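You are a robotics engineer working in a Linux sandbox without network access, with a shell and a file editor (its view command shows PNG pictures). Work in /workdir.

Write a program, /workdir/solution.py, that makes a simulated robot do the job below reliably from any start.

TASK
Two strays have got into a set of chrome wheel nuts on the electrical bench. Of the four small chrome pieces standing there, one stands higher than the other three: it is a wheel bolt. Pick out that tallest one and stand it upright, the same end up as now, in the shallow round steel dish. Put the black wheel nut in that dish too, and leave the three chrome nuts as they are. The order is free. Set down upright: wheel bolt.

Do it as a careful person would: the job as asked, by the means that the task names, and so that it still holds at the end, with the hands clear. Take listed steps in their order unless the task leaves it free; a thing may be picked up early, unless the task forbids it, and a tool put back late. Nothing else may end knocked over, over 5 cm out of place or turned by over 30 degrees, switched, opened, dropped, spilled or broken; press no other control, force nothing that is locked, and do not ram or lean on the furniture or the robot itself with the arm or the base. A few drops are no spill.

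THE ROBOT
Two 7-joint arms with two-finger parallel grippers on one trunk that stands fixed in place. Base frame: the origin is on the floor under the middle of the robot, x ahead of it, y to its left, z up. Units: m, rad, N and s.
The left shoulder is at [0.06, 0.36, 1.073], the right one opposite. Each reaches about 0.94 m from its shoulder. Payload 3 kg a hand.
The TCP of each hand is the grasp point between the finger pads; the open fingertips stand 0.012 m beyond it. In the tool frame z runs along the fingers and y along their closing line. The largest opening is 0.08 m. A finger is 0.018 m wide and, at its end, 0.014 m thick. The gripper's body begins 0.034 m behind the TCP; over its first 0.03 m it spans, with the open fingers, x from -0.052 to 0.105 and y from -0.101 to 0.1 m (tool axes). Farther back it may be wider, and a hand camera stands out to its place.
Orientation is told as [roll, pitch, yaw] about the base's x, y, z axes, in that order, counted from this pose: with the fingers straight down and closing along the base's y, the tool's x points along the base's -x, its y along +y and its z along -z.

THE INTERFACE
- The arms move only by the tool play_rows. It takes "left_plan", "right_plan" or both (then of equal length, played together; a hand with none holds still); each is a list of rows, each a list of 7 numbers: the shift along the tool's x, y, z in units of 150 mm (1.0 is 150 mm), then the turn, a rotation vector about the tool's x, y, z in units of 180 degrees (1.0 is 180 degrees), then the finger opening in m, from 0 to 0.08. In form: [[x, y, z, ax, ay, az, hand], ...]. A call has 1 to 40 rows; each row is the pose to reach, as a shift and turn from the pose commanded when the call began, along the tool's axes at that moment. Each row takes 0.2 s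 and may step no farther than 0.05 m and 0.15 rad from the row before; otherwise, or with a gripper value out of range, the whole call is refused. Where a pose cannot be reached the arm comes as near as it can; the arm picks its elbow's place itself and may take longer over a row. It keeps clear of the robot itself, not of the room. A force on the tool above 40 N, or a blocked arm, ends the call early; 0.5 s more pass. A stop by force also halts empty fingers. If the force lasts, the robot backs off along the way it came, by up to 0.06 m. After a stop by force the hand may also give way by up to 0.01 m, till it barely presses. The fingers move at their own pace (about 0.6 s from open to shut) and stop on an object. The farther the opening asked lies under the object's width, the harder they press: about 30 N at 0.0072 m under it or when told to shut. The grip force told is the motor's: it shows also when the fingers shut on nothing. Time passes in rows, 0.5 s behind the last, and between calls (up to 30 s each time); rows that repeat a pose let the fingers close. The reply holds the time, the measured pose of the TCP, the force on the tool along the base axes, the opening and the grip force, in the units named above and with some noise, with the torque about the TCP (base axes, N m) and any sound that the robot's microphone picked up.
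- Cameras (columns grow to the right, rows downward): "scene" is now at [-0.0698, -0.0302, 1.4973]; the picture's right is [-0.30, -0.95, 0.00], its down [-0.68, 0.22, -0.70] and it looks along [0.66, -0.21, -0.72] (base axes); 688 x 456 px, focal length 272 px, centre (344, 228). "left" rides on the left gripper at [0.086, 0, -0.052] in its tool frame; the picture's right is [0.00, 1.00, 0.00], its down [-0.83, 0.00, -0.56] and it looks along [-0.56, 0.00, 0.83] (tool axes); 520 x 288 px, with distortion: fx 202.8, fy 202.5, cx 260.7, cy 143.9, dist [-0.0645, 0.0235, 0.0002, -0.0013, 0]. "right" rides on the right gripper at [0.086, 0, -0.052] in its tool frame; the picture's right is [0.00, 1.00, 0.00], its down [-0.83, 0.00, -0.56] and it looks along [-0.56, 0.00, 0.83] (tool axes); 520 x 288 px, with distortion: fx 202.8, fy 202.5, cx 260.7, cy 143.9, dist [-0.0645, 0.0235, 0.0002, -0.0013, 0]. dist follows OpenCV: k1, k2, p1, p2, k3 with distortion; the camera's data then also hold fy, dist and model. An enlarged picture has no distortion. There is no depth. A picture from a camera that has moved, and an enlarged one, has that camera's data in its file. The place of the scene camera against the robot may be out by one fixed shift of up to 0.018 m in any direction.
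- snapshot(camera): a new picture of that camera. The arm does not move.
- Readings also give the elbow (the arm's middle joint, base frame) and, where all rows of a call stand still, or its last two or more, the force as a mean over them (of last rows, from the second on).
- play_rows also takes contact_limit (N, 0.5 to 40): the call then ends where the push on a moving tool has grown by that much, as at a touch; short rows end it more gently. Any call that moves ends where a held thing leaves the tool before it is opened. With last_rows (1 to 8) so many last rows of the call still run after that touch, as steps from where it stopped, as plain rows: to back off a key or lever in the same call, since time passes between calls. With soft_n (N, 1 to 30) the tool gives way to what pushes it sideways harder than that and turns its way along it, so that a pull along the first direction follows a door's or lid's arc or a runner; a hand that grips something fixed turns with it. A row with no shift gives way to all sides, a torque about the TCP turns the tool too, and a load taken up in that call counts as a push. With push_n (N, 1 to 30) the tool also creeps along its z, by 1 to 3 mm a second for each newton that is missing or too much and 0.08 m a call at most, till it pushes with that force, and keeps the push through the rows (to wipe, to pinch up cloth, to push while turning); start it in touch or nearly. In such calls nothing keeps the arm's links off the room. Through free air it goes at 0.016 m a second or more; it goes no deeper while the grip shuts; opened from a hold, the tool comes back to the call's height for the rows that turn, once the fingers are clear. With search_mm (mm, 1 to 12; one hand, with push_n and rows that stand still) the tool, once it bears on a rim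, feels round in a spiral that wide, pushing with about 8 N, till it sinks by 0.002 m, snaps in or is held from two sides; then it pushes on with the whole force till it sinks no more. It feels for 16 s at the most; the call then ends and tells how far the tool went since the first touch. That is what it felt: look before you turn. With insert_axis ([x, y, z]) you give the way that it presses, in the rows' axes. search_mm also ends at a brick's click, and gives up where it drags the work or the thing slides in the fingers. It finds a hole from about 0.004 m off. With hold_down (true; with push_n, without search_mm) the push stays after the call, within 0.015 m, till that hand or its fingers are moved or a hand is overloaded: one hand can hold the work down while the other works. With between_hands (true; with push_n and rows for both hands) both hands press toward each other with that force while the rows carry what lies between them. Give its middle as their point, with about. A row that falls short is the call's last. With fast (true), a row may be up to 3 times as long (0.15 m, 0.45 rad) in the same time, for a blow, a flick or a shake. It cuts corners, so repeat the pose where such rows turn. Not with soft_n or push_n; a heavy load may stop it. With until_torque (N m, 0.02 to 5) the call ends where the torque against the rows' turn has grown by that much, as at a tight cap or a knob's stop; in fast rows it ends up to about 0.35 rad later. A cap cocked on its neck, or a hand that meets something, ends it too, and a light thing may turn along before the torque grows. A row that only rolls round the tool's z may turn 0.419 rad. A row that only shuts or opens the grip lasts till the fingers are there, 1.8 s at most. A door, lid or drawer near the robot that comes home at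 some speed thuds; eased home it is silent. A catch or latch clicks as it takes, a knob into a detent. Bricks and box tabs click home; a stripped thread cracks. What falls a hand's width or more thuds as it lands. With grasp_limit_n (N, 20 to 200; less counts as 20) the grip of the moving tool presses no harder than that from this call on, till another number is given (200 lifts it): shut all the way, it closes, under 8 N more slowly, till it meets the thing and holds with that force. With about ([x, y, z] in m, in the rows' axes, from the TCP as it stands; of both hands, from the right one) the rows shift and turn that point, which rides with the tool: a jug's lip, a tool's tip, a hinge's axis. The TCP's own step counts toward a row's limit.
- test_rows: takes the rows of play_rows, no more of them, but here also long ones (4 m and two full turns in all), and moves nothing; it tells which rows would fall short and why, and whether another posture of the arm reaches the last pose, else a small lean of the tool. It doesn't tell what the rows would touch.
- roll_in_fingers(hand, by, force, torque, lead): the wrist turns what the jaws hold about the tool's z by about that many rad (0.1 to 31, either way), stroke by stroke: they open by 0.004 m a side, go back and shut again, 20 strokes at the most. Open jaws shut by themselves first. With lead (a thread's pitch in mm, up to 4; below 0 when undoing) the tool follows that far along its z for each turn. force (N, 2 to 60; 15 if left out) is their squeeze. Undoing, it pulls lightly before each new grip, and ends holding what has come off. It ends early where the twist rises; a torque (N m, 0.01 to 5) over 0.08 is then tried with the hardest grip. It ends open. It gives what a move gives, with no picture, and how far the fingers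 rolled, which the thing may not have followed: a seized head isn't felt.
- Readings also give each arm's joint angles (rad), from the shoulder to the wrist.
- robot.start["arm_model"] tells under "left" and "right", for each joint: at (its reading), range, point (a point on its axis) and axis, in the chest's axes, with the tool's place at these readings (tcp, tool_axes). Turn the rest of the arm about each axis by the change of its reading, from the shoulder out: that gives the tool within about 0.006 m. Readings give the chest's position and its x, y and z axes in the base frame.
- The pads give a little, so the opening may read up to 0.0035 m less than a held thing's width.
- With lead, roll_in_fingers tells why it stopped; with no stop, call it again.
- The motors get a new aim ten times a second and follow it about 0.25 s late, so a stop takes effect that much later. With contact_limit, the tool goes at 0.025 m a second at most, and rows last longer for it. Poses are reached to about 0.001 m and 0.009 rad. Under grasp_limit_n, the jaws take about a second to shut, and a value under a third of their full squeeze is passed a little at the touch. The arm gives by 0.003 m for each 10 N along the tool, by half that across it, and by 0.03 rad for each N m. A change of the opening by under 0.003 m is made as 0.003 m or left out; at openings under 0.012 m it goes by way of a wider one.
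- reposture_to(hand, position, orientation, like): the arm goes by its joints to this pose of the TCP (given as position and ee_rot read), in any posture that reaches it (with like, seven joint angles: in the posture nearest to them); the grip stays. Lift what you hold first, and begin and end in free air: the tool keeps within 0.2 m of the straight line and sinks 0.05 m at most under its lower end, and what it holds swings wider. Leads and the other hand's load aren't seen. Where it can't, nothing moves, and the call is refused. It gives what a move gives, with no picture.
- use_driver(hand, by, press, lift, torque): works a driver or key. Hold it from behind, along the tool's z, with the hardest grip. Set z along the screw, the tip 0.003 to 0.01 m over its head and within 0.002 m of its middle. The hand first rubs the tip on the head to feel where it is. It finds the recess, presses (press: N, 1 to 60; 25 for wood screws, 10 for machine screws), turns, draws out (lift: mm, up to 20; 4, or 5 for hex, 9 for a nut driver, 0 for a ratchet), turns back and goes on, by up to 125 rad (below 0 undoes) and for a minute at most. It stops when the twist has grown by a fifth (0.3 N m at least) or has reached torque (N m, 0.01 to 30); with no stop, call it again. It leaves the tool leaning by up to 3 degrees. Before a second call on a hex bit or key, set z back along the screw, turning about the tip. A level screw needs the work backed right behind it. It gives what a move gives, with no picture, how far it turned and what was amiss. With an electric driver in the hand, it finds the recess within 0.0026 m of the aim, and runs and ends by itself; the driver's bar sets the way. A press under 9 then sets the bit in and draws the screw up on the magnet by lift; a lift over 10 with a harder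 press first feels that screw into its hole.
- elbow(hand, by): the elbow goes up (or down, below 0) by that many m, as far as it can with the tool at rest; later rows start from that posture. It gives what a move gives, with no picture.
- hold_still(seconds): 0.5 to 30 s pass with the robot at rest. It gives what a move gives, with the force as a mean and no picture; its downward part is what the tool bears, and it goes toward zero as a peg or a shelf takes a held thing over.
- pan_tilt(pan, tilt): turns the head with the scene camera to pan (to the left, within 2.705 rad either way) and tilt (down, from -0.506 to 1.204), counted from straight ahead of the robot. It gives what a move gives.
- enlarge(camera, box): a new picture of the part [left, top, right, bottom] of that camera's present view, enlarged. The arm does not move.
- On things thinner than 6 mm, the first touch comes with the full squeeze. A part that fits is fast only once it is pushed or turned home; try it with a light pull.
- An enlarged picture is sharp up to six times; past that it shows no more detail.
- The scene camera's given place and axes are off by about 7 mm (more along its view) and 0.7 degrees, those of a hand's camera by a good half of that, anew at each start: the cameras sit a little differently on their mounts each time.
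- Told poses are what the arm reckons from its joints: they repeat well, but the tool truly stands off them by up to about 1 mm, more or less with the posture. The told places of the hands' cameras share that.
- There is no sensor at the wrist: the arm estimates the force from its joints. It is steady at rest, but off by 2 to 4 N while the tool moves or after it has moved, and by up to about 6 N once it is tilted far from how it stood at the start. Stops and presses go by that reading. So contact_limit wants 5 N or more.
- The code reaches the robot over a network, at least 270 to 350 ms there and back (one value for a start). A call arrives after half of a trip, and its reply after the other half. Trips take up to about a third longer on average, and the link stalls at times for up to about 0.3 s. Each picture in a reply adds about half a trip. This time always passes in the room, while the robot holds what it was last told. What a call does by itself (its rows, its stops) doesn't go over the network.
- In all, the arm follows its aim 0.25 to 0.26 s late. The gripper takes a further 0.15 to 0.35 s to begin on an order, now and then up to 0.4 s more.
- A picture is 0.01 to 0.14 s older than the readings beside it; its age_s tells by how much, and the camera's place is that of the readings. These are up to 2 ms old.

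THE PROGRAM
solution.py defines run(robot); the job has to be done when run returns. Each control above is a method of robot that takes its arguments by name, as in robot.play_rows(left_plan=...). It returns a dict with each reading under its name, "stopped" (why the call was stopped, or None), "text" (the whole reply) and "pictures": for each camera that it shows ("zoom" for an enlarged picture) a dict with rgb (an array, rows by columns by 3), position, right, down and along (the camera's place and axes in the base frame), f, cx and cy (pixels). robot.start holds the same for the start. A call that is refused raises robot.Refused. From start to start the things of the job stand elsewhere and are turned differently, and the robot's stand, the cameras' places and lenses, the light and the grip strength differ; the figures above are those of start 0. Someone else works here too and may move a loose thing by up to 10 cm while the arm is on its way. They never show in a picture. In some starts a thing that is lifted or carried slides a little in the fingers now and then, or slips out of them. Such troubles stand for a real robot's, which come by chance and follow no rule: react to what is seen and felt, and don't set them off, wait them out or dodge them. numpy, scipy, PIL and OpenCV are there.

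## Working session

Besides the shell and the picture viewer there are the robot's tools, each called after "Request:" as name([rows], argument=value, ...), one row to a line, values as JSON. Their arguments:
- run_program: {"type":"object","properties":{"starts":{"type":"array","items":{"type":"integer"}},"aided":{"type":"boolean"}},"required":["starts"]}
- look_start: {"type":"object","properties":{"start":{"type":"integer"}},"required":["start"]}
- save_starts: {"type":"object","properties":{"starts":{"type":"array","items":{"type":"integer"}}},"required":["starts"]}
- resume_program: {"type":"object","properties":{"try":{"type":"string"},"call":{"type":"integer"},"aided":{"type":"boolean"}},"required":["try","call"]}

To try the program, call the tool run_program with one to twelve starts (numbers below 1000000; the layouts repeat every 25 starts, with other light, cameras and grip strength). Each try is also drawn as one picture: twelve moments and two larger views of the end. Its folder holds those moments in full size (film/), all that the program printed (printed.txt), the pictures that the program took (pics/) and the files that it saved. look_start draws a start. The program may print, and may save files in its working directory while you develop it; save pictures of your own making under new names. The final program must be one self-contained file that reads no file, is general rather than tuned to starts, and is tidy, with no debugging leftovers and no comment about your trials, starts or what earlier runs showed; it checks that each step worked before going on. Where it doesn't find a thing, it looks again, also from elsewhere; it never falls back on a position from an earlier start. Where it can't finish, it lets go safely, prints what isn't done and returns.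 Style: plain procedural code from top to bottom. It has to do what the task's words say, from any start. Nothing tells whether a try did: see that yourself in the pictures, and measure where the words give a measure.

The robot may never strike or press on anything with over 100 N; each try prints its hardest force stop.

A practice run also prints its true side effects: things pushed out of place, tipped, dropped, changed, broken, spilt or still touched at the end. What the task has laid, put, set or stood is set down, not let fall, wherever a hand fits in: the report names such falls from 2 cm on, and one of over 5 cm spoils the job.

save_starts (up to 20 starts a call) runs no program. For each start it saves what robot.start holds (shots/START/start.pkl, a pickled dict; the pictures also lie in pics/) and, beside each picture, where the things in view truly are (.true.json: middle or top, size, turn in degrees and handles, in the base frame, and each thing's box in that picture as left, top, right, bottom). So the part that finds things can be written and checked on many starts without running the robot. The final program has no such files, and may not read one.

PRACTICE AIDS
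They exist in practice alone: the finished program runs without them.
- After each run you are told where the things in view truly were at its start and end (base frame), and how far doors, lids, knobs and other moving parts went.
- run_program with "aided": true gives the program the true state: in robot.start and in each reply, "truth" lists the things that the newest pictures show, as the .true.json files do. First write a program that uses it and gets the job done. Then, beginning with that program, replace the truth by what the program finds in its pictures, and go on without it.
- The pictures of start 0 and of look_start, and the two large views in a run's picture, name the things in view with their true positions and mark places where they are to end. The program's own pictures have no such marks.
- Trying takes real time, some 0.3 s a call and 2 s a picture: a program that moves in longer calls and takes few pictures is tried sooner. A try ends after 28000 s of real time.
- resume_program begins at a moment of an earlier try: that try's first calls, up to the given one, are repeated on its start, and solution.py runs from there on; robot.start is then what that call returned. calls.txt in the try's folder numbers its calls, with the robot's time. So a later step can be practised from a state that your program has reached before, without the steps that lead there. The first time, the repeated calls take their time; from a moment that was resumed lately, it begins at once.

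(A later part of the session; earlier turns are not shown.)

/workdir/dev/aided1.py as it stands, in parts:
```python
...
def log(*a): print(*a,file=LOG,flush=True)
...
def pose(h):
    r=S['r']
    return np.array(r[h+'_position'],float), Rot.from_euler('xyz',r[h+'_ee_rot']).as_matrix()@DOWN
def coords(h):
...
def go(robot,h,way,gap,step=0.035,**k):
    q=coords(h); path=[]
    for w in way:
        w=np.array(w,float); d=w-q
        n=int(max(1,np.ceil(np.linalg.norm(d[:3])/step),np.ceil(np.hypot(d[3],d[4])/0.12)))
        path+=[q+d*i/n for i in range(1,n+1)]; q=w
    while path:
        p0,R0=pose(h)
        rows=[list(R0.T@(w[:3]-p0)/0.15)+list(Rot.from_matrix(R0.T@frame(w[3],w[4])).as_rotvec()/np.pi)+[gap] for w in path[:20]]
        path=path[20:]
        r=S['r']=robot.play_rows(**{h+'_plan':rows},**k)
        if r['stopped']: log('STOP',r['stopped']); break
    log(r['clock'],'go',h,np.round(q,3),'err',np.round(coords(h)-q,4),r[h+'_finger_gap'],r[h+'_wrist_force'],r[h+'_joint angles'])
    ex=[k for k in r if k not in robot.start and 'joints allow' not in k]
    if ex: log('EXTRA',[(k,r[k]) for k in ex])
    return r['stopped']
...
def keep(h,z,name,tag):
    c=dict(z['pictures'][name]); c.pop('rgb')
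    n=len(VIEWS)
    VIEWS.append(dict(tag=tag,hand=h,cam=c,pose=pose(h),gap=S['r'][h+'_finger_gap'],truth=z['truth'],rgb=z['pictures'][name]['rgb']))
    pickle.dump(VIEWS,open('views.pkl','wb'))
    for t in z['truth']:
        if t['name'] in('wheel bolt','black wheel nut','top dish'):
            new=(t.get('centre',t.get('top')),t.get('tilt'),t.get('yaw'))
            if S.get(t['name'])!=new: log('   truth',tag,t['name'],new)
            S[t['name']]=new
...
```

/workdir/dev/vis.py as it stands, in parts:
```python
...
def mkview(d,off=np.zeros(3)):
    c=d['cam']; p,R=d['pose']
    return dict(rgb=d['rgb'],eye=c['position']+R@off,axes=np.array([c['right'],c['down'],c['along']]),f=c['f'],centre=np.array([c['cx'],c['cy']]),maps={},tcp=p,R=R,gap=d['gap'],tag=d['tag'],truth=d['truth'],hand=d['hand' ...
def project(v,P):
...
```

View /workdir/view/a.png

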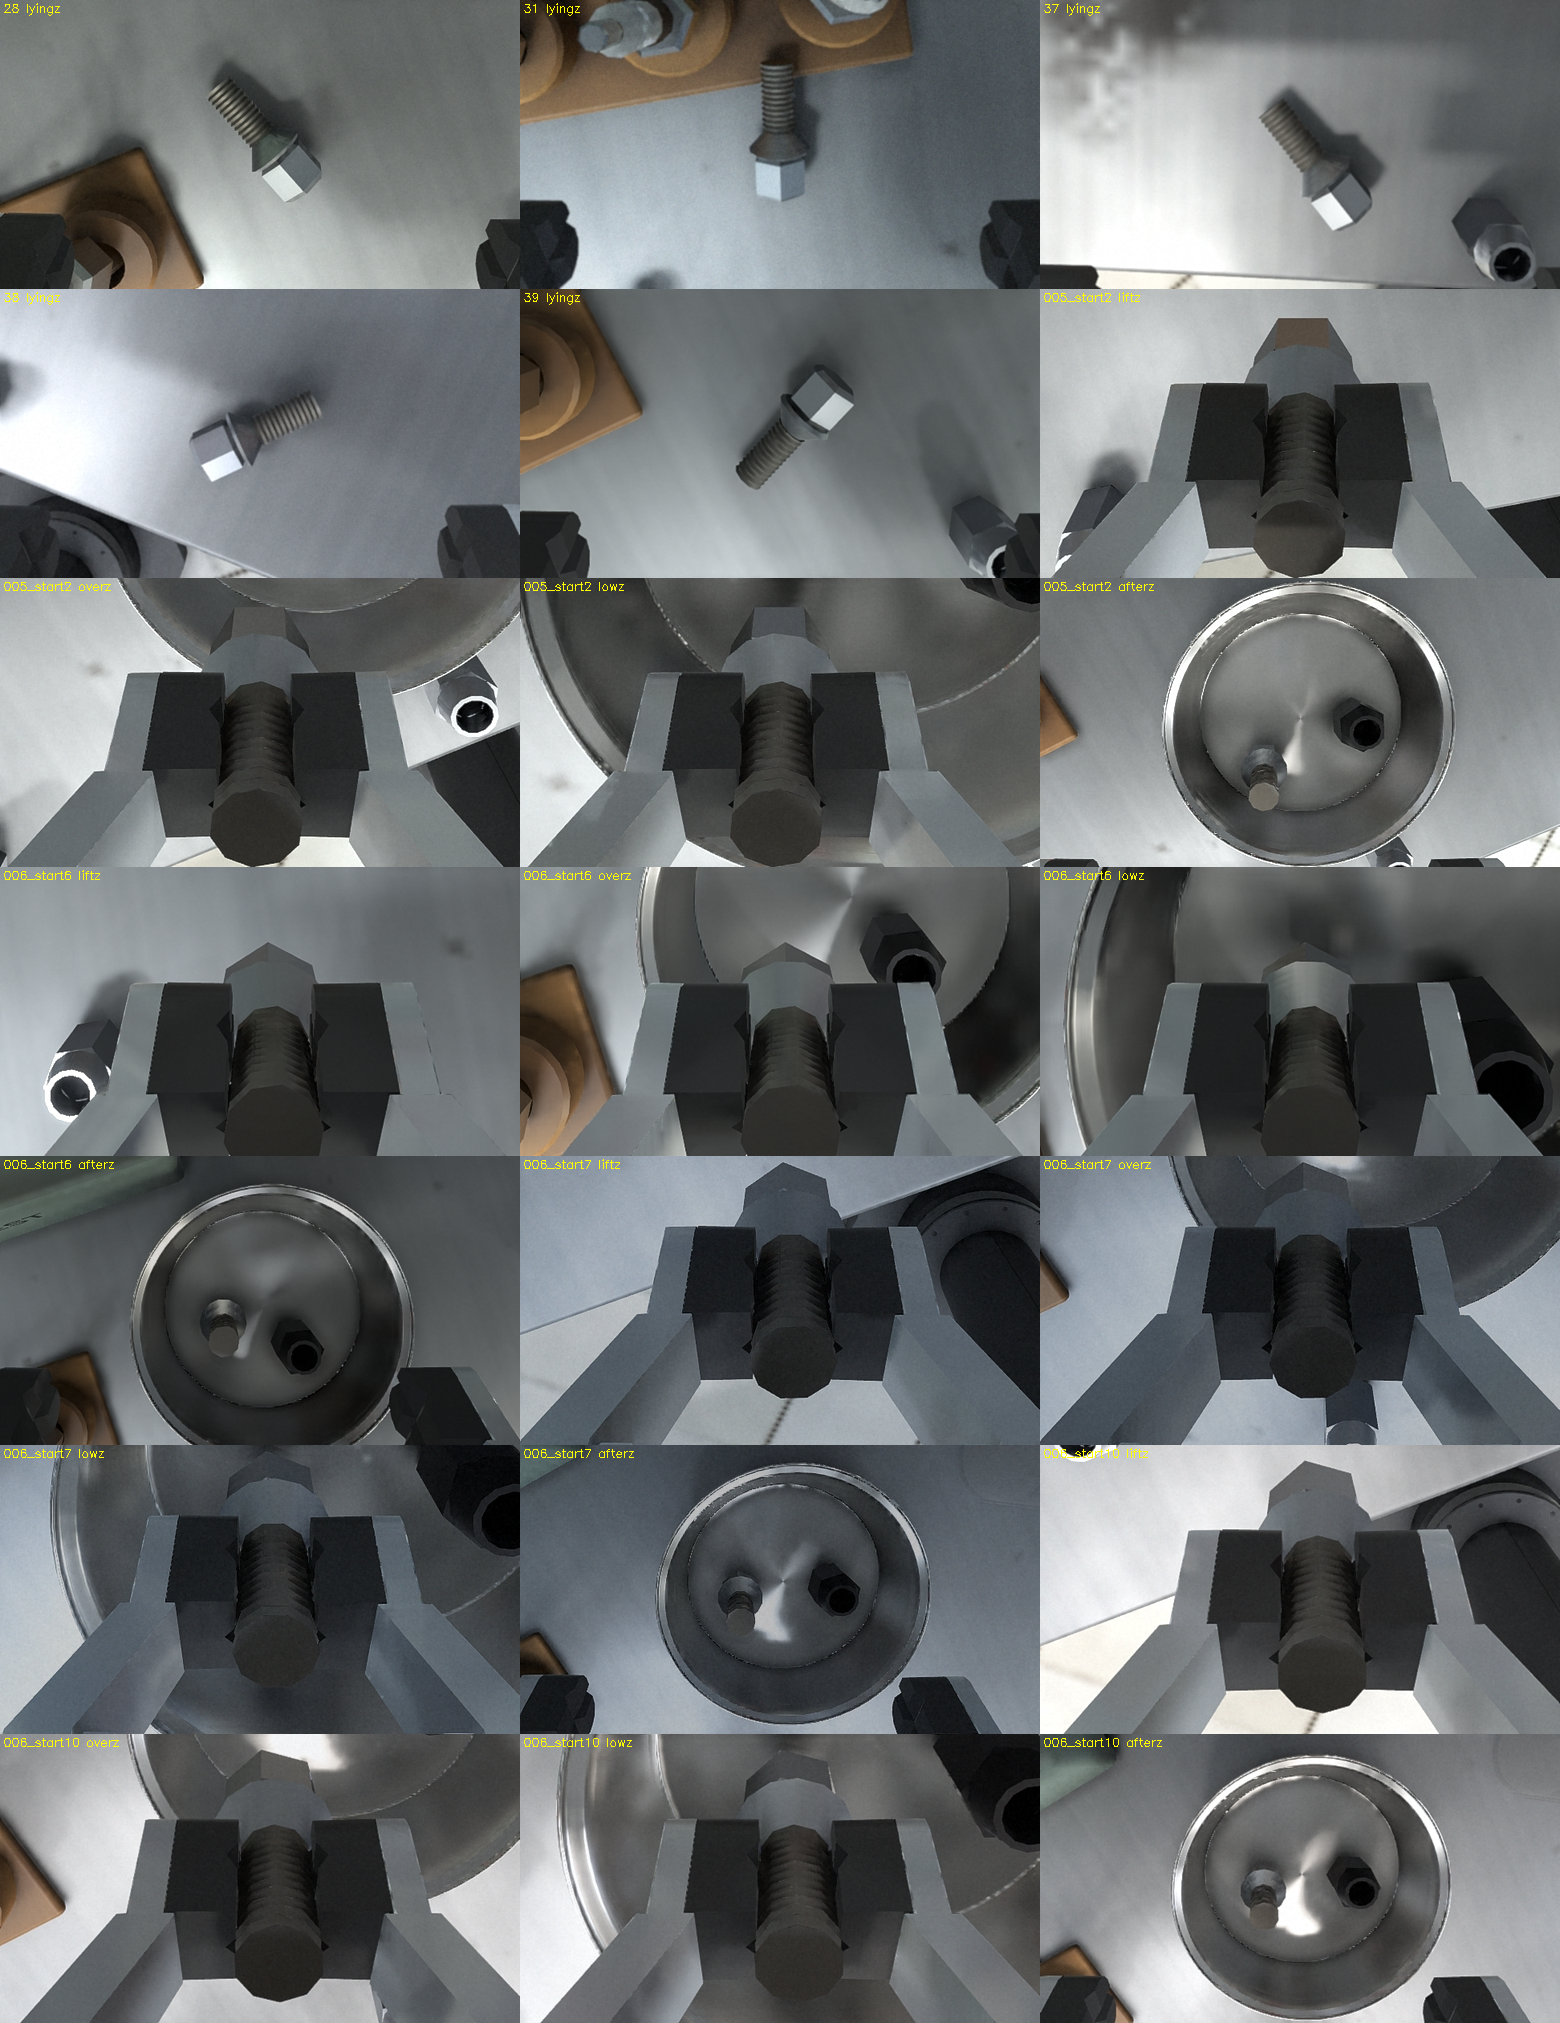

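```bash
cd /workdir && tail -8 runs/006_start1/log.txt | cut -c1-420; tail -5 runs/006_start1/calls.txt | cut -c1-300; grep -h EXTRA runs/00[67]*/log.txt | cut -c1-200 | sort | uniq -c | sort -rn | head; ls runs/006_start1 runs/006_start1/film; python3 -c "
import scipy,numpy,cv2;print(scipy.__version__,numpy.__version__,cv2.__version__)"; python3 --version
```

```text
   truth over wheel bolt ([0.757, -0.154, 0.968], 0, -150.0)
98.0 go left [ 0.756 -0.154  0.924 -3.801 -0.349] err [ 0.     -0.0003 -0.0014 -0.005  -0.0069] 0.011 [-1.9, -2.6, -0.8] [0.613, 1.131, 0.045, 0.771, -0.031, 0.885, -3.164]
   truth lowz wheel bolt ([0.756, -0.154, 0.909], 0, -151.0)
102.4 go left [ 0.756 -0.154  0.908 -3.801 -0.349] err [-0.0003 -0.0003  0.0038  0.0014  0.0021] 0.0103 [-2.9, -1.2, 3.3] [0.614, 1.157, 0.044, 0.749, -0.035, 0.89, -3.157]
grip 0.028 0.0283 0.0 None
106.5 go left [ 0.756 -0.154  0.992 -3.799 -0.346] err [-0.0002  0.0003 -0.0033 -0.0007 -0.    ] 0.0283 [-0.6, -1.2, 0.3] [0.613, 1.11, 0.056, 0.639, -0.045, 1.049, -3.156]
grip 0.08 0.08 0.1 None
   truth after wheel bolt ([0.756, -0.154, 0.898], 0, -158.0)
65 106.5 s play_rows
66 108.6 s play_rows
67 108.9 s snapshot
68 109.4 s enlarge
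69 111.0 s play_rows
      4 EXTRA [('stopped in row 4 (right hand)', 'the held thing left the tool; the commanded pose is now the measured one')]
      3 EXTRA [('stopped in row 16 (left hand)', "the force on the tool changed by as much as was asked; the commanded pose now lies on the row's line, as far along as the tool got")]
      2 EXTRA [('stopped in row 17 (right hand)', "the force on the tool changed by as much as was asked; the commanded pose now lies on the row's line, as far along as the tool got")]
      2 EXTRA [('stopped in row 16 (right hand)', "the force on the tool changed by as much as was asked; the commanded pose now lies on the row's line, as far along as the tool got")]
      1 EXTRA [('stopped in row 7 (right hand)', "the force on the tool changed by as much as was asked; the commanded pose now lies on the row's line, as far along as the tool got")]
      1 EXTRA [('stopped in row 6 (left hand)', 'the held thing left the tool; the commanded pose is now the measured one')]
      1 EXTRA [('stopped in row 5 (left hand)', 'the held thing left the tool; the commanded pose is now the measured one')]
      1 EXTRA [('stopped in row 4 (left hand)', 'the held thing left the tool; the commanded pose is now the measured one')]
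      1 EXTRA [('stopped in row 18 (right hand)', "the force on the tool changed by as much as was asked; the commanded pose now lies on the row's line, as far along as the tool got")]
      1 EXTRA [('stopped in row 15 (left hand)', "the force on the tool changed by as much as was asked; the commanded pose now lies on the row's line, as far along as the tool got")]
runs/006_start1:
calls.txt
film
film.png
log.txt
pics
printed.txt
solution.py
views.pkl

runs/006_start1/film:
00_0s.png
01_15s.png
02_21s.png
03_35s.png
04_43s.png
05_55s.png
06_64s.png
07_77s.png
08_83s.png
09_98s.png
10_104s.png
11_112s.png
1.16.1 2.3.5 4.12.0
Python 3.13.15
```

```bash
cd /workdir && cat > dev/core.py <<'E'
"""Stand the wheel bolt upright in the steel dish and put the black wheel nut in with it.

The hand cameras survey the bench. Stereo gives the heights of all that stands there, and
outlines matched to the pictures' edges give the dish, the nuts and the taller bolt. Each
piece is then taken where the hand has most room, set down by touch and checked by sight.

A hand pose is (x, y, z, heading, lean): the fingers close along a level line at right
angles to the heading, and lean toward the heading from straight down.
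"""
import cv2
import numpy as np
from scipy import ndimage
from scipy.spatial.transform import Rotation

UP = np.array([0.0, 0.0, 1.0])
RISE = np.array([0.0, 0.0, 1.0, 0.0, 0.0])
FINGERS_DOWN = np.diag([-1.0, 1.0, -1.0])
SIDE = {"left": 1, "right": -1}
OPEN = 0.08
REACH = 0.71
HEADINGS = np.radians(np.arange(-260, 96, 10))
LEANS = np.radians(np.arange(-55, 41, 5))

BENCH = 0.86
TRAVEL = BENCH + 0.28
DISH_FLOOR = 0.014
MAP_CORNER = np.array([0.45, -0.65, BENCH])
MAP_SHAPE = (140, 260, 56)
MAP_CELL = 0.005

# Solids of revolution: side profile and sharp rings as (radius, height over the foot).
SHAPES = {
    "bolt": dict(
        name="wheel bolt", height=0.048, grip_at=0.038, width=0.012, lying_height=0.008, sag=0.1,
        profile=[(0.0092, 0), (0.0092, 0.014), (0.011, 0.014), (0.006, 0.022), (0.006, 0.048)],
        rings=[(0.0092, 0), (0.011, 0.014), (0.006, 0.022), (0.006, 0.048)]),
    "nut": dict(
        name="black wheel nut", height=0.03, grip_at=0.025, width=0.021, lying_height=0.01, sag=0.0,
        profile=[(0.0103, 0), (0.0103, 0.021), (0.0095, 0.021), (0.0075, 0.03)],
        rings=[(0.0103, 0), (0.0075, 0.03), (0.006, 0.03)]),
    "dish": dict(
        height=0.05,
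        profile=[(0.05, 0), (0.057, 0.048), (0.06, 0.048), (0.06, 0.05)],
        rings=[(0.06, 0.049), (0.056, 0.05), (0.048, DISH_FLOOR)]),
}

readings = {}
cameras = {}


# ---------------------------------------------------------------- geometry

def unit(vectors):
    return vectors / np.maximum(np.linalg.norm(vectors, axis=-1, keepdims=True), 1e-9)


def grid(*axes):
    return np.stack(np.meshgrid(*axes, indexing="ij"), -1).reshape(-1, len(axes))


def level(angles):
    """Level unit vectors at these angles from straight ahead."""
    return np.stack([np.cos(angles), np.sin(angles), np.zeros_like(angles)], -1)


def apart(a, b):
    """Distance between two places as seen from above."""
    return np.linalg.norm(a[..., :2] - b[..., :2], axis=-1)


def segment_distance(points, a, b):
    share = np.clip((points - a) @ (b - a) / ((b - a) @ (b - a)), 0, 1)
    return np.linalg.norm(points - a - share[..., None] * (b - a), axis=-1)


def tool_axes(poses):
    angles = np.stack([-poses[..., 4], poses[..., 3]], -1)
    return Rotation.from_euler("yz", angles).as_matrix() @ FINGERS_DOWN


def standing(axis):
    return abs(axis[2]) > 0.5


def rest_height(kind, axis):
    """Height of a thing's middle over what it rests on."""
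    return SHAPES[kind]["height"] / 2 if standing(axis) else SHAPES[kind]["lying_height"]


# ---------------------------------------------------------------- the arms

def shoulder(hand):
    return np.array([0.06, 0.36 * SIDE[hand], 1.073])


def wrist(hand, poses):
    """Centre of the wrist, and the direction in which it is set off from the tool's axis."""
    along = tool_axes(poses)[..., 2]
    back = poses[..., :3] - 0.207 * along
    inward = shoulder(hand) - back
    offset = unit(inward - (inward * along).sum(-1, keepdims=True) * along)
    return back + 0.088 * offset, offset


def stretch(hand, poses):
    return np.linalg.norm(wrist(hand, poses)[0] - shoulder(hand), axis=-1)


def twist(hand, poses):
    """Angle of the last joint, signed alike for both arms."""
    outward = poses[..., :3] - shoulder(hand)
    rough = poses[..., 3] - np.arctan2(outward[..., 1], outward[..., 0])
    offset = np.einsum("...ij,...i->...j", tool_axes(poses), wrist(hand, poses)[1])
    exact = np.arctan2(offset[..., 1], offset[..., 0])
    return SIDE[hand] * (rough + (exact - rough + np.pi) % (2 * np.pi) - np.pi)


def within_reach(hand, pose):
    """The pose, drawn in toward the shoulder as far as the arm needs."""
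    pose = np.array(pose, float)
    while stretch(hand, pose) > REACH + 0.004:
        pose[:2] += 0.002 * unit((shoulder(hand) - pose[:3])[:2])
    return pose


def measured(hand):
    """Position and axes of the tool by the last readings."""
    turn = Rotation.from_euler("xyz", readings[hand + "_ee_rot"]).as_matrix()
    return np.array(readings[hand + "_position"], float), turn @ FINGERS_DOWN


def pose_now(hand):
    position, axes = measured(hand)
    heading = SIDE[hand] * np.arctan2(-axes[0, 1], axes[1, 1])
    heading = SIDE[hand] * ((heading + 4.6) % (2 * np.pi) - 4.6)
    return np.r_[position, heading, np.arctan2(axes[:, 2] @ level(heading), -axes[2, 2])]


def rows_to(hand, poses, gap):
    position, axes = measured(hand)
    turns = Rotation.from_matrix(axes.T @ tool_axes(poses)).as_rotvec()
    return np.c_[(poses[:, :3] - position) @ axes / 0.15, turns / np.pi, np.full(len(poses), gap)].tolist()


def move(robot, hand, goal, gap, step=0.035, **limits):
    """Go straight to a pose. True if the hand got there without a stop."""
    for _ in range(6):
        start = pose_now(hand)
        way = goal - start
        count = int(max(np.linalg.norm(way[:3]) / step, np.linalg.norm(way[3:]) / 0.12)) + 1
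        poses = start + way * np.arange(1, min(count, 22) + 1)[:, None] / count
        readings.update(robot.play_rows(**{hand + "_plan": rows_to(hand, poses, gap)}, **limits))
        if readings["stopped"]:
            return False
        miss = goal - pose_now(hand)
        if np.linalg.norm(miss[:3]) < 0.005 and np.linalg.norm(miss[3:]) < 0.04:
            return True
    return False


def set_fingers(robot, hand, gap):
    """Open or shut the fingers and tell the opening that they came to."""
    readings.update(robot.play_rows(**{hand + "_plan": [[0, 0, 0, 0, 0, 0, gap]] * 2}))
    return readings[hand + "_finger_gap"]


def rise(robot, hand, gap):
    """Straight up out of the clutter, and on to the height of travel."""
    pose = pose_now(hand)
    if pose[2] < TRAVEL - 0.1:
        move(robot, hand, within_reach(hand, pose + 0.07 * RISE), gap, step=0.015)
    if pose[2] < TRAVEL - 0.02:
        move(robot, hand, within_reach(hand, np.r_[pose[:2], TRAVEL, pose[3:]]), gap)


def look_from(robot, hand, x, y):
    """Hold the open hand high over the bench with its camera looking straight down."""
    return move(robot, hand, within_reach(hand, [x, y, TRAVEL, -np.pi * SIDE[hand], -0.6]), OPEN)


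def park(robot, hand):
    rise(robot, hand, readings[hand + "_finger_gap"].clip(0, OPEN))
    move(robot, hand, np.array([0.55, 0.46 * SIDE[hand], TRAVEL + 0.04, -np.pi * SIDE[hand], -0.4]), OPEN)


def finger_points(gap):
    """Points on the two fingers, in tool axes."""
    x, share, z = grid([-0.0105, 0, 0.0105], [0, 1], np.linspace(0.012, -0.036, 13)).T
    finger = np.c_[x, gap / 2 + share * np.interp(-z, [0.006, 0.026], [0.015, 0.026]), z]
    return finger, finger * [1, -1, 1]


def body_points():
    """Points on the gripper's body and its camera, in tool axes."""
    camera = [(0.095, -0.052), (0.112, -0.07), (0.095, -0.087), (0.078, -0.068), (0.055, -0.085)]
    return np.vstack([
        grid([-0.018, 0.018], np.linspace(-0.102, 0.102, 27), [-0.036]),
        grid([-0.026, 0.026], np.linspace(-0.102, 0.102, 15), [-0.07, -0.11]),
        grid([-0.053, -0.042, -0.03], [-0.016, 0, 0.016], [-0.048, -0.06, -0.085]),
        [(x, y, z) for x, z in camera for y in (-0.021, 0, 0.021)]])


# ---------------------------------------------------------------- pictures

def project(view, points):
    seen = (points - view["eye"]) @ view["axes"].T
    return seen[..., :2] / np.maximum(seen[..., 2:], 1e-3) * view["f"] + view["centre"] - 0.5


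def as_view(shot):
    return dict(rgb=shot["rgb"], eye=np.array(shot["position"]), f=shot["f"], edges={},
                axes=np.array([shot["right"], shot["down"], shot["along"]]),
                centre=np.array([shot["cx"], shot["cy"]]), clear=np.ones(shot["rgb"].shape[:2], "f4"))


def picture(robot, hand, box):
    """An undistorted picture from a hand's camera, with the fingers masked out."""
    view = as_view(robot.enlarge(camera=hand, box=[int(edge) for edge in box])["pictures"]["zoom"])
    position, axes = measured(hand)
    view["eye"] += axes @ cameras[hand]["shift"]
    for finger in finger_points(readings[hand + "_finger_gap"] - 0.002):
        corners = project(view, position + (finger * [1.1, 1, 1]) @ axes.T)
        cv2.fillConvexPoly(view["clear"], cv2.convexHull(corners.astype("i4")), 0)
    return view


def close_up(robot, hand, point, radius):
    """A picture enlarged to show this far round a point."""
    camera = cameras[hand]
    position, axes = measured(hand)
    local = (point - position) @ axes
    size = np.array(camera["rgb"].shape[1::-1])
    zoom = np.clip(size[1] * np.linalg.norm(local - camera["eye"]) / (2 * radius * camera["f"]), 1, 6)
    corner = np.clip(project(camera, local) - size / zoom / 2, 0, size - size / zoom)
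    return picture(robot, hand, np.r_[corner, corner + size / zoom])


def edge_map(view, sigma):
    """Doubled edge direction, weighted by how clear the edge is, and the mask of what is in sight."""
    sigma = 2 ** (round(2 * np.log2(max(sigma, 1.0))) / 2)
    if sigma not in view["edges"]:
        image = cv2.GaussianBlur(view["rgb"].astype("f4"), (0, 0), sigma)
        gx, gy = cv2.Sobel(image, -1, 1, 0), cv2.Sobel(image, -1, 0, 1)
        xx, yy, xy = (gx * gx).sum(2), (gy * gy).sum(2), (gx * gy).sum(2)
        energy = xx + yy
        grain = 6 * np.percentile(energy, 30) + 150 / sigma ** 2
        weight = view["clear"] / (energy / 2 + cv2.GaussianBlur(energy, (0, 0), 2.5 * sigma) / 2 + grain)
        view["edges"][sigma] = np.dstack([(xx - yy) * weight, 2 * xy * weight, view["clear"]]).astype("f4")
    return view["edges"][sigma]


def sample(image, pixels):
    return cv2.remap(image, pixels.astype("f4"), None, cv2.INTER_LINEAR)


def match(view, points, tangents, shifts, blur):
    """For each shift of an outline: how well edges run along it, and the share of it in sight."""
    steps = project(view, points + 1e-4 * tangents) - project(view, points)
    angle = 2 * np.arctan2(steps[:, 1], steps[:, 0])
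    depth = np.mean((points - view["eye"]) @ view["axes"][2])
    edges = sample(edge_map(view, blur * view["f"] / depth), project(view, points + shifts[:, None]))
    return -(edges[..., 0] @ np.cos(angle) + edges[..., 1] @ np.sin(angle)) / len(points), edges[..., 2].mean(1)


def calibrate(robot, hand):
    """Find where the camera truly sits on the hand from where it sees the open fingers."""
    view = as_view(robot.enlarge(camera=hand, box=[130, 150, 390, 288])["pictures"]["zoom"])
    position, axes = measured(hand)
    pad_edges = np.array([
        [(8.6, 2, 10.5), (8.6, 12.5, 10.5)], [(8.6, 8.8, 9.5), (8.6, 8.9, -3.5)],
        [(8.6, 1, -4.5), (8.6, 7.9, -4.5)], [(7.6, 7.8, -4.5), (-7.6, 7.8, -4.5)],
        [(-8.6, 1, -4.5), (-8.6, 6.8, -4.5)], [(8.6, 13.5, 9.5), (8.6, 13.7, -3.5)]]) / 1000
    pad_edges += [0.0015, readings[hand + "_finger_gap"] / 2, -0.0008]
    ends = position + np.vstack([pad_edges, pad_edges * [1, -1, 1]]) @ axes.T
    points = np.linspace(ends[:, 0], ends[:, 1], 8).reshape(-1, 3)
    tangents = np.tile(unit(ends[:, 1] - ends[:, 0]), (8, 1))
    shift = np.zeros(3)
    for span, count, blur in [(0.015, 31, 0.0006), (0.0015, 13, 0.0002)]:
        shifts = shift + grid(*[np.linspace(-span, span, count)] * 3)
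        scores = match(view, points, tangents, -shifts @ axes.T, blur)[0]
        shift = shifts[scores.argmax()]
    if scores.max() > 0.5:
        cameras[hand].update(shift=shift, calibrated=True)


# ---------------------------------------------------------------- finding things

def outline(kind, middle, axis, eye):
    """Points and tangents of the rings and sides of a thing that can be seen from the eye."""
    shape = SHAPES[kind]
    profile = np.array(shape["profile"])
    foot = middle - axis * shape["height"] / 2
    sight = eye - foot
    near = unit(sight - (sight @ axis) * axis)
    side = np.cross(axis, near)
    points, tangents = [], []
    for radius, height in shape["rings"]:
        angle = np.linspace(0, 2 * np.pi, min(int(radius * 4200), 72), endpoint=False)[:, None]
        points.append(foot + height * axis + radius * (np.cos(angle) * near + np.sin(angle) * side))
        tangents.append(np.cos(angle) * side - np.sin(angle) * near)
    for (r0, z0), (r1, z1) in zip(profile[:-1], profile[1:]):
        if z1 - z0 < 0.003:
            continue
        grazing = (r0 + (r1 - r0) / (z1 - z0) * (sight @ axis - z0)) / max(sight @ near, 1e-6)
        share = np.linspace(0.1, 0.9, min(int((z1 - z0) / 0.0015), 16))[:, None]
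        for sign in (1, -1) if abs(grazing) < 1 else ():
            out = grazing * near + sign * np.sqrt(1 - grazing ** 2) * side
            points.append(foot + (z0 + share * (z1 - z0)) * axis + (r0 + share * (r1 - r0)) * out)
            tangents.append(np.tile(unit((z1 - z0) * axis + (r1 - r0) * out), (len(share), 1)))
    points, tangents = np.vstack(points), np.vstack(tangents)
    lengths = np.linspace(0.002, 0.13 if kind == "dish" else 0.05, 25)[:, None]
    rays = points[:, None] + unit(eye - points)[:, None] * lengths - foot
    height = rays @ axis
    radius = np.linalg.norm(rays - height[..., None] * axis, axis=2)
    wall = np.interp(height, profile[:, 1], profile[:, 0], left=-1, right=-1)
    within = (radius[:, :1] < wall[:, :1] - 0.001) & (kind == "dish")
    hidden = (np.where(within, radius > wall, radius < wall - 0.0005) & (wall > 0)).any(1)
    return points[~hidden], tangents[~hidden]


def fit(views, kind, spot, axes, span, blur, slack=0):
    """The best match of a shape resting within span of a spot, its axis along one of these.

    Slack lets each view be out by so many steps, for views from both hands and from afar.
    """
    steps = np.linspace(-span, span, 2 * round(span / blur / 1.2) + 1)
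    shifts = grid(steps, steps, [0.0])
    best = dict(kind=kind, spot=spot, axis=axes[0], score=0.0)
    for axis in axes:
        total, seen = np.zeros(len(shifts)), np.zeros(len(shifts))
        for view in views:
            points, tangents = outline(kind, spot + rest_height(kind, axis) * UP, axis, view["eye"])
            agreement, share = match(view, points, tangents, shifts, blur)
            loose = ndimage.maximum_filter(agreement.reshape(len(steps), -1), 2 * slack + 1).ravel()
            total += 0.8 * loose + 0.2 * agreement
            seen += share
        scores = total / np.maximum(seen, 2.0 if slack else 0.6 * len(views))
        if scores.max() > best["score"]:
            best.update(spot=spot + shifts[scores.argmax()], axis=axis, score=scores.max())
    return best


def middle(thing):
    return thing["spot"] + rest_height(thing["kind"], thing["axis"]) * UP


def lying_axes(kind, angles):
    return list(unit(level(angles) - SHAPES[kind]["sag"] * UP))


def refine(views, thing, span):
    """A thing's place again, more exactly, from close pictures."""
    for reach, blur, swing in [(span, 0.0012, 0.4), (0.0025, 0.0006, 0.1)]:
        axes = [thing["axis"]]
        if not standing(thing["axis"]):
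            angle = np.arctan2(thing["axis"][1], thing["axis"][0])
            axes = lying_axes(thing["kind"], angle + np.linspace(-swing, swing, 7))
        thing = fit(views, thing["kind"], thing["spot"], axes, reach, blur)
    return thing


def in_sight(views, point):
    return [view for view in views if sample(view["clear"], project(view, point[None, None]))[0, 0] > 0.5]


def brightness(views, thing):
    """How bright a piece is against the surface round it."""
    ratios = [1.0]
    inside = middle(thing) + grid(*[np.linspace(-0.007, 0.007, 5)] * 3)
    around = thing["spot"] + 0.03 * level(np.linspace(0, 2 * np.pi, 40))
    for view in in_sight(views, middle(thing)):
        piece, surface = (sample(view["rgb"], project(view, p[None])).mean(2) for p in (inside, around))
        ratios.append(piece.mean() / max(np.percentile(surface, 60), 1))
    return np.median(ratios[1:] or ratios)


def find_pieces(views, seeds, tumbled, blur, slack):
    """All nuts and bolts near the seeds, best first. The bolt is told from the nuts by its height."""
    found = []
    for seed in seeds:
        near = in_sight(views, seed + 0.02 * UP)
        for kind in ("bolt", "nut"):
            found.append(fit(near, kind, seed, [UP], 0.014, blur, slack))
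            if tumbled:
                axes = lying_axes(kind, np.radians(np.arange(0, 360, 15))) + [-UP] * (kind == "nut")
                found.append(fit(near, kind, seed, axes, 0.014, blur, slack))
    pieces = []
    for piece in sorted(found, key=lambda piece: -piece["score"]):
        if piece["score"] > 0.3 and all(apart(piece["spot"], other["spot"]) > 0.021 for other in pieces):
            pieces.append(dict(piece, brightness=brightness(views, piece)))
    return pieces


def stereo(view, others):
    """Points of the room at the view's edges, from the level plane on which other views agree."""
    def detail(picture):
        image = np.log(picture["rgb"].astype("f4") + 30)
        return cv2.GaussianBlur(image, (0, 0), 0.9) - cv2.GaussianBlur(image, (0, 0), 3)

    def pooled(a, b):
        return cv2.GaussianBlur(cv2.transform(a * b, np.ones((1, 3))), (0, 0), 2.2)

    def lens(picture):
        x, y = picture["centre"] - 0.5
        return np.array([[picture["f"], 0, x], [0, picture["f"], y], [0, 0, 1]]) @ picture["axes"]

    own, details = detail(view), [detail(other) for other in others]
    energy = pooled(own, own)
    grain = np.percentile(energy, 25)
    heights = BENCH + np.arange(-0.021, 0.24, 0.003)
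    agreement = np.zeros((len(heights),) + energy.shape, "f4")
    for layer, height in zip(agreement, heights):
        for other, image in zip(others, details):
            plane = np.eye(3) + np.outer(view["eye"] - other["eye"], UP) / (height - view["eye"][2])
            warped = cv2.warpPerspective(image, lens(other) @ plane @ np.linalg.inv(lens(view)),
                                         energy.shape[::-1], flags=cv2.INTER_LINEAR | cv2.WARP_INVERSE_MAP)
            layer += 2 * pooled(own, warped) / (energy + pooled(warped, warped) + grain) / len(others)
    best, height = agreement.max(0), heights[agreement.argmax(0)]
    rival = np.where(np.abs(heights[:, None, None] - height) > 0.025, agreement, -1).max(0)
    slope = (cv2.Sobel(own, -1, 1, 0) ** 2 + cv2.Sobel(own, -1, 0, 1) ** 2).sum(2)
    on_edge = slope > 0.8 * cv2.GaussianBlur(slope, (0, 0), 3)
    sure = ndimage.binary_opening((best > 0.6) & (best > rival + 0.1), np.ones((2, 2)))
    rows, columns = np.nonzero(sure & on_edge & (view["clear"] > 0))
    rays = np.c_[columns, rows, np.ones(len(rows))] @ np.linalg.inv(lens(view)).T
    return view["eye"] + rays * ((height[rows, columns] - view["eye"][2]) / rays[:, 2])[:, None]


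def height_map(points):
    """Height over the bench of each map cell; a lone point counts for nothing."""
    spans = [(start, start + count * MAP_CELL) for start, count in zip(MAP_CORNER - MAP_CELL / 2, MAP_SHAPE)]
    counts = np.histogramdd(points, MAP_SHAPE, spans)[0]
    solid = (counts > 0) & (ndimage.uniform_filter(counts, 3) * 27 > 7.5)
    return (solid * np.arange(MAP_SHAPE[2])).max(2) * MAP_CELL


def map_spots():
    return (MAP_CORNER + MAP_CELL * grid(range(MAP_SHAPE[0]), range(MAP_SHAPE[1]), [0])).reshape(MAP_SHAPE[:2] + (3,))


def inspect_dish(robot, hand, dish):
    """Look into the dish from three sides. Returns the dish and the pieces in it."""
    views = []
    for dx, dy in [(-0.05, 0.09), (-0.05, -0.09), (-0.13, 0.0)]:
        look_from(robot, hand, dish["spot"][0] + dx, dish["spot"][1] + dy)
        views.append(close_up(robot, hand, middle(dish), 0.085))
    dish = refine(views, dish, 0.03)
    seeds = dish["spot"] + grid([-0.027, 0, 0.027], [-0.027, 0, 0.027], [DISH_FLOOR])
    pieces = [refine(views, piece, 0.004) for piece in find_pieces(views, seeds, True, 0.0012, 0)]
    return dish, [dict(piece, brightness=brightness(views, piece)) for piece in pieces
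                  if piece["score"] > 0.3 and apart(piece["spot"], dish["spot"]) < 0.045]


def survey(robot, attempt):
    """Look over the whole bench, on each attempt from somewhat other places. None without a dish."""
    views, points = [], []
    aside = 0.03 * level(2.4 * attempt) * (attempt > 0)
    for hand, side in SIDE.items():
        for x, y in np.array([(0.77, 0.32), (0.77, 0.1), (0.62, 0.1), (0.62, 0.32)]) + aside[:2]:
            group = []
            for dx, dy in [(0, 0.04), (0, 0), (-0.04, 0)]:
                look_from(robot, hand, x + dx, side * (y + dy))
                if not group and not cameras[hand]["calibrated"]:
                    calibrate(robot, hand)
                group.append(picture(robot, hand, [70, 0, 450, 210]))
            views.append(group.pop(1))
            points.append(stereo(views[-1], group))
        park(robot, hand)
    heights = height_map(np.vstack(points))
    spots = map_spots()

    rim = ndimage.maximum_filter(np.abs(heights - SHAPES["dish"]["height"]) < 0.011, 27)
    dishes = [fit(in_sight(views, seed), "dish", seed, [UP], 0.032, 0.0025, 1) for seed in spots[::12, ::12][rim[::12, ::12]]]
    dish = max(dishes, key=lambda dish: dish["score"], default=None)
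    if dish is None or dish["score"] < 0.3:
        return None
    heights[apart(spots, dish["spot"]) < np.where(heights < 0.063, 0.07, 0.058)] = 0

    low = ndimage.maximum_filter((heights > 0.008) & (heights < 0.058), 5) & (ndimage.maximum_filter(heights, 3) < 0.063)
    pieces = find_pieces(views, spots[::4, ::4][low[::4, ::4]], attempt > 0, 0.0015, 1)
    pieces = [piece for piece in pieces if apart(piece["spot"], dish["spot"]) > 0.055]
    hand = "left" if dish["spot"][1] > 0 else "right"
    dish, contents = inspect_dish(robot, hand, dish)
    park(robot, hand)
    return make_scene(heights, dish, pieces + contents)


def make_scene(heights, dish, pieces):
    """Pick out the two strays, and turn the heights of all else into a field of distances."""
    bolts = [piece for piece in pieces if piece["kind"] == "bolt" and piece["brightness"] > 0.45]
    black = [piece for piece in pieces if piece["kind"] == "nut" and piece["brightness"] < 0.45]
    strays = {group[0]["kind"]: max(group, key=lambda piece: piece["score"]) for group in (bolts, black) if group}
    spots = map_spots()
    for piece in pieces:
        shape = SHAPES[piece["kind"]]
        half = piece["axis"] * [1, 1, 0] * (shape["height"] / 2 - 0.01) + 1e-6
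        away = segment_distance(spots - piece["spot"] * [1, 1, 0] - BENCH * UP, -half, half)
        top = 2 * rest_height(piece["kind"], piece["axis"])
        if piece is strays.get(piece["kind"]):
            heights[(away < 0.021) & (heights < top + 0.012)] = 0
        elif piece["kind"] == "nut" and piece["score"] > 0.45:
            heights[(away < 0.011) & (heights < top)] = top
    solid = (np.arange(MAP_SHAPE[2]) * MAP_CELL < heights[..., None] + 0.001) & (heights[..., None] > 0.008)
    field = (ndimage.distance_transform_edt(~solid) - 0.5) * MAP_CELL
    front = min([piece["spot"][0] for piece in pieces if piece["score"] > 0.45] + [dish["spot"][0]])
    return dict(field=field, dish=dish, strays=strays, front=front)


# ---------------------------------------------------------------- planning

def distance(scene, points, kind):
    """Distance of points from the clutter, the dish's wall and the strays other than this kind."""
    cells = np.moveaxis((points - MAP_CORNER) / MAP_CELL, -1, 0)
    room = ndimage.map_coordinates(scene["field"], cells, order=1, mode="nearest")
    section = np.stack([apart(points, scene["dish"]["spot"]), points[..., 2] - BENCH], -1)
    room = np.minimum(room, segment_distance(section, np.array([0.05, 0.002]), np.array([0.058, 0.048])) - 0.002)
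    for other in scene["strays"].values():
        if other["kind"] != kind:
            half = other["axis"] * (SHAPES[other["kind"]]["height"] / 2 - 0.008)
            room = np.minimum(room, segment_distance(points - middle(other), -half, half) - 0.0115)
    return room


def clearance(scene, hand, poses, kind, gap, hold=None):
    """The least room round the hand, its wrist and what it holds, for each pose."""
    axes = tool_axes(poses)

    def placed(points):
        return poses[:, None, :3] + points @ axes.transpose(0, 2, 1)

    centre, offset = wrist(hand, poses)
    across = 0.05 * np.cross(axes[..., 2], offset)
    links = np.stack([centre - across, centre + across, centre - 0.088 * offset, poses[:, :3] - 0.15 * axes[..., 2]], 1)
    room = distance(scene, placed(np.vstack(finger_points(gap))), kind).min(1)
    for points, radius in [(placed(body_points()), 0.0), (links, 0.055)]:
        room = np.minimum(room, np.minimum(distance(scene, points, kind), points[..., 2] - BENCH).min(1) - radius)
    if hold is not None:
        core = hold[0] + np.linspace(-1, 1, 5)[:, None] * hold[1] * (SHAPES[kind]["height"] / 2 - 0.006)
        room = np.minimum(room, distance(scene, placed(core), kind).min(1) - 0.012)
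    return room


def work_gap(kind):
    return SHAPES[kind]["width"] + 0.013


def pose_costs(scene, hand, poses, kind, hold=None):
    """Low for roomy and easy poses, infinite for those that collide or are out of reach."""
    reach = np.maximum(stretch(hand, poses), stretch(hand, poses + 0.07 * RISE))
    turn = twist(hand, poses)
    costs = np.full(len(poses), np.inf)
    fair = (reach < REACH) & (turn > -3.55) & (turn < 1.95)
    if fair.any():
        room = clearance(scene, hand, poses[fair], kind, work_gap(kind), hold)
        effort = 0.1 * np.exp((reach - REACH) / 0.01) + 0.01 * np.abs(turn + 3) + 0.1 * (poses[:, 4] + 0.3) ** 2
        costs[fair] = np.where(room > 0, np.exp(-room / 0.006) + effort[fair], np.inf)
    return costs


def grasp_poses(hand, piece, lean):
    """The poses that take a standing piece by its upper part, or a lying one across its axis."""
    shape = SHAPES[piece["kind"]]
    if standing(piece["axis"]):
        point, headings = piece["spot"] + shape["grip_at"] * UP, SIDE[hand] * HEADINGS
    else:
        point = piece["spot"] + piece["axis"] * [1, 1, 0] * (0.012 if piece["kind"] == "bolt" else -0.004)
        point = point + (0.001 + 0.012 * np.cos(lean) + 0.009 * abs(np.sin(lean))) * UP
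        headings = np.arctan2(piece["axis"][1], piece["axis"][0]) + np.pi * np.arange(-2, 3)
        headings = headings[np.abs(SIDE[hand] * headings - HEADINGS.mean()) < 3.1]
    return np.array([np.r_[point, heading, lean] for heading in headings]).reshape(-1, 5)


def hold_of(piece, pose):
    """The middle and the axis of a piece in the tool's axes, once it is gripped at this pose."""
    return np.array([middle(piece) - pose[:3], piece["axis"]]) @ tool_axes(pose)


def place_poses(hand, kind, hold, lean, spots):
    """For each spot and heading, the pose that sets the held piece down there; and the piece's axis."""
    poses = np.c_[np.zeros((len(HEADINGS), 3)), SIDE[hand] * HEADINGS, np.full(len(HEADINGS), lean)]
    offsets, axes = np.moveaxis(tool_axes(poses) @ hold.T, -1, 0)
    poses = np.tile(poses, (len(spots), 1, 1))
    poses[..., :3] = spots[:, None] + rest_height(kind, axes[0]) * UP - offsets
    return poses.reshape(-1, 5), np.tile(axes, (len(spots), 1))


def dish_spots(scene, piece):
    """Spots on the dish's floor with their costs. The nut should leave room for the bolt across from it."""
    spots = scene["dish"]["spot"] + 0.02 * level(np.radians(np.arange(0, 360, 30))) + DISH_FLOOR * UP
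    costs = np.zeros(len(spots))
    if piece["kind"] == "nut":
        for index, spot in enumerate(spots):
            later = dict(scene, strays={"nut": dict(piece, spot=spot, axis=UP)})
            bolt = dict(kind="bolt", spot=spots[index - len(spots) // 2], axis=UP)
            for_bolt = [pose_costs(later, hand, grasp_poses(hand, bolt, lean), "bolt").min()
                        for hand in SIDE for lean in LEANS[LEANS < 0.1]]
            costs[index] = min(for_bolt + [1.5])
    return spots, costs


def bench_spots(scene, piece):
    """Free spots on the bench in front of the dish, with their costs."""
    spots = grid(np.arange(scene["front"] + 0.03, scene["front"] + 0.2, 0.03), np.arange(-0.39, 0.4, 0.03), [BENCH])
    free = distance(scene, spots + 0.01 * UP, piece["kind"])
    costs = 3 * np.exp(-free / 0.02) + 0.5 * np.abs(spots[:, 1]) + (spots[:, 0] - scene["front"])
    costs[apart(spots, scene["dish"]["spot"]) < 0.09] = np.inf
    best = np.argsort(costs)[:12]
    return spots[best], costs[best]


def plans_for(scene, piece, aim):
    """Ways to move a piece: into the "dish", or onto the bench to "stand" it up or "turn" it to the robot."""
    kind = piece["kind"]
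    spots, spot_costs = (dish_spots if aim == "dish" else bench_spots)(scene, piece)
    plans = []
    for hand, lean in [(hand, lean) for hand in SIDE for lean in LEANS]:
        picks = grasp_poses(hand, piece, lean)
        pick_costs = pose_costs(scene, hand, picks, kind)
        for index in np.argsort(pick_costs)[:1 if standing(piece["axis"]) else 2]:
            hold = hold_of(piece, picks[index])
            end_lean = np.arctan2(-hold[1, 0], -hold[1, 2]) if aim == "stand" else lean
            if np.isinf(pick_costs[index]) or abs(end_lean) > 1:
                continue
            places, axes = place_poses(hand, kind, hold, end_lean, spots)
            for drop in (0.0, 0.012) if aim == "dish" and not standing(piece["axis"]) else (0.0,):
                costs = pose_costs(scene, hand, places + drop * RISE, kind, hold)
                costs += np.repeat(spot_costs, len(HEADINGS)) + pick_costs[index] + 30 * drop
                if aim == "turn" and not standing(piece["axis"]):
                    costs[axes[:, 0] > -0.95] = np.inf
                best = costs.argmin()
                plans.append(dict(cost=costs[best], aim=aim, hand=hand, pick=picks[index], drop=drop,
                                  place=places[best] + drop * RISE))
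    return sorted((plan for plan in plans if np.isfinite(plan["cost"])), key=lambda plan: plan["cost"])


def choose_plan(robot, scene, piece):
    """The best plan that the arm can follow; by way of the bench where none leads into the dish."""
    lying_bolt = piece["kind"] == "bolt" and not standing(piece["axis"])
    for aim in ("stand" if lying_bolt else "dish", "turn"):
        for plan in plans_for(scene, piece, aim)[:10]:
            hand, pick, place = plan["hand"], plan["pick"], plan["place"]
            stops = [pose_now(hand), pick + 0.07 * RISE, pick, pick + 0.07 * RISE, place + 0.07 * RISE, place]
            poses = np.vstack([np.linspace(a, b, 5)[1:] for a, b in zip(stops, stops[1:])])
            if "fall short" not in robot.test_rows(**{hand + "_plan": rows_to(hand, poses, OPEN)})["text"]:
                return plan
    return None


def clear_height(scene, hand, poses, kind, gap, lowest, hold=None):
    """The lowest height at which the hand passes through all these poses with room to spare."""
    for height in np.arange(lowest, TRAVEL, 0.005):
        if clearance(scene, hand, np.c_[poses[:, :2], np.full(len(poses), height), poses[:, 3:]], kind, gap, hold).min() > 0.01:
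            return height
    return TRAVEL


def route(scene, hand, kind, hold, start, end):
    """Waypoints from over one pose to over another that keep the piece above bare bench where they can."""
    corners = grid(np.arange(min(scene["front"] + 0.02, start[0]), max(start[0], end[0]) + 0.01, 0.02),
                   np.linspace(start[1], end[1], 9))
    options = []
    for corner in [(start[:2] + end[:2]) / 2, *corners]:
        legs = apart(start, corner), apart(corner, end)
        via = np.r_[corner, (start + (end - start) * legs[0] / max(sum(legs), 1e-6))[2:]]
        poses = np.vstack([np.linspace(start, via, 20), np.linspace(via, end, 20)])
        lengths = np.repeat(legs, 20) / 20
        below = ndimage.map_coordinates(scene["field"][..., 2], ((poses[:, :3] - MAP_CORNER) / MAP_CELL).T[:2], order=1)
        beyond = stretch(hand, poses + 0.06 * RISE).max() > REACH + 0.005
        options.append((lengths @ (1 + 10 * np.exp(-below / 0.015)) + beyond, via, poses))
    _, via, poses = min(options, key=lambda option: option[0])
    height = clear_height(scene, hand, poses, kind, work_gap(kind), max(start[2], end[2]) + 0.035, hold)
    return [within_reach(hand, np.r_[pose[:2], height, pose[3:]]) for pose in (start, via, end)]


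# ---------------------------------------------------------------- handling

def holding(hand, kind):
    return abs(readings[hand + "_finger_gap"] - SHAPES[kind]["width"] + 0.001) < 0.004


def pick_up(robot, scene, piece, hand, pick):
    """Close in on a piece by sight and grip it. Returns the pose of the grip, or None."""
    kind, gap = piece["kind"], work_gap(piece["kind"])
    hover = clear_height(scene, hand, pick[None], kind, OPEN, pick[2] + 0.06)
    move(robot, hand, within_reach(hand, np.r_[pick[:2], TRAVEL, pick[3:]]), OPEN)
    if not move(robot, hand, within_reach(hand, np.r_[pick[:2], hover, pick[3:]]), OPEN, step=0.025):
        return None
    seen = refine([close_up(robot, hand, middle(piece), 0.045)], piece, 0.016)
    if seen["score"] < 0.3:
        return None
    options = grasp_poses(hand, seen, pick[4])
    pick = options[np.abs(options[:, 3] - pick[3]).argmin()]
    move(robot, hand, within_reach(hand, np.r_[pick[:2], hover, pick[3:]]), gap)
    move(robot, hand, pick + 0.035 * RISE, gap, step=0.008, contact_limit=10)
    move(robot, hand, pick, gap, step=0.004, contact_limit=10)
    if np.linalg.norm((pose_now(hand) - pick)[:3]) > 0.004:
        return None
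    between = refine([close_up(robot, hand, middle(seen), 0.04)], seen, 0.02)
    if between["score"] > 0.45 and apart(between["spot"], seen["spot"]) > 0.005:
        return None
    set_fingers(robot, hand, 0.0)
    if not holding(hand, kind):
        set_fingers(robot, hand, gap)
        return None
    piece.update(seen)
    return pick


def carry(robot, scene, hand, kind, hold, end):
    """Bring the held piece over a pose. False if it slipped out or the arm was stopped."""
    waypoints = route(scene, hand, kind, hold, pose_now(hand), end)
    return all(move(robot, hand, pose, 0.0, step=0.02) and holding(hand, kind) for pose in waypoints)


def lower(robot, hand, kind, place, past):
    """Lower the held piece till it touches, at most this far past the pose. False if it is blocked higher up."""
    for _ in range(3):
        if pose_now(hand)[2] > place[2] + 0.016:
            move(robot, hand, place + 0.014 * RISE, 0.0, step=0.003, contact_limit=7)
        if pose_now(hand)[2] < place[2] + 0.018:
            move(robot, hand, place - past * RISE, 0.0, step=0.001, contact_limit=5)
        if not holding(hand, kind):
            return False
        if pose_now(hand)[2] < place[2] + 0.004:
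            return True
        move(robot, hand, pose_now(hand) + 0.003 * RISE, 0.0)
    return pose_now(hand)[2] < place[2] + 0.02


def let_go(robot, hand, kind):
    gap = work_gap(kind) - 0.002
    for _ in range(3):
        if set_fingers(robot, hand, gap) > gap - 0.002:
            break
    rise(robot, hand, gap)


def transfer(robot, scene, piece, plan):
    """Move a piece as planned. True if it was set down there; else it is put back or was lost."""
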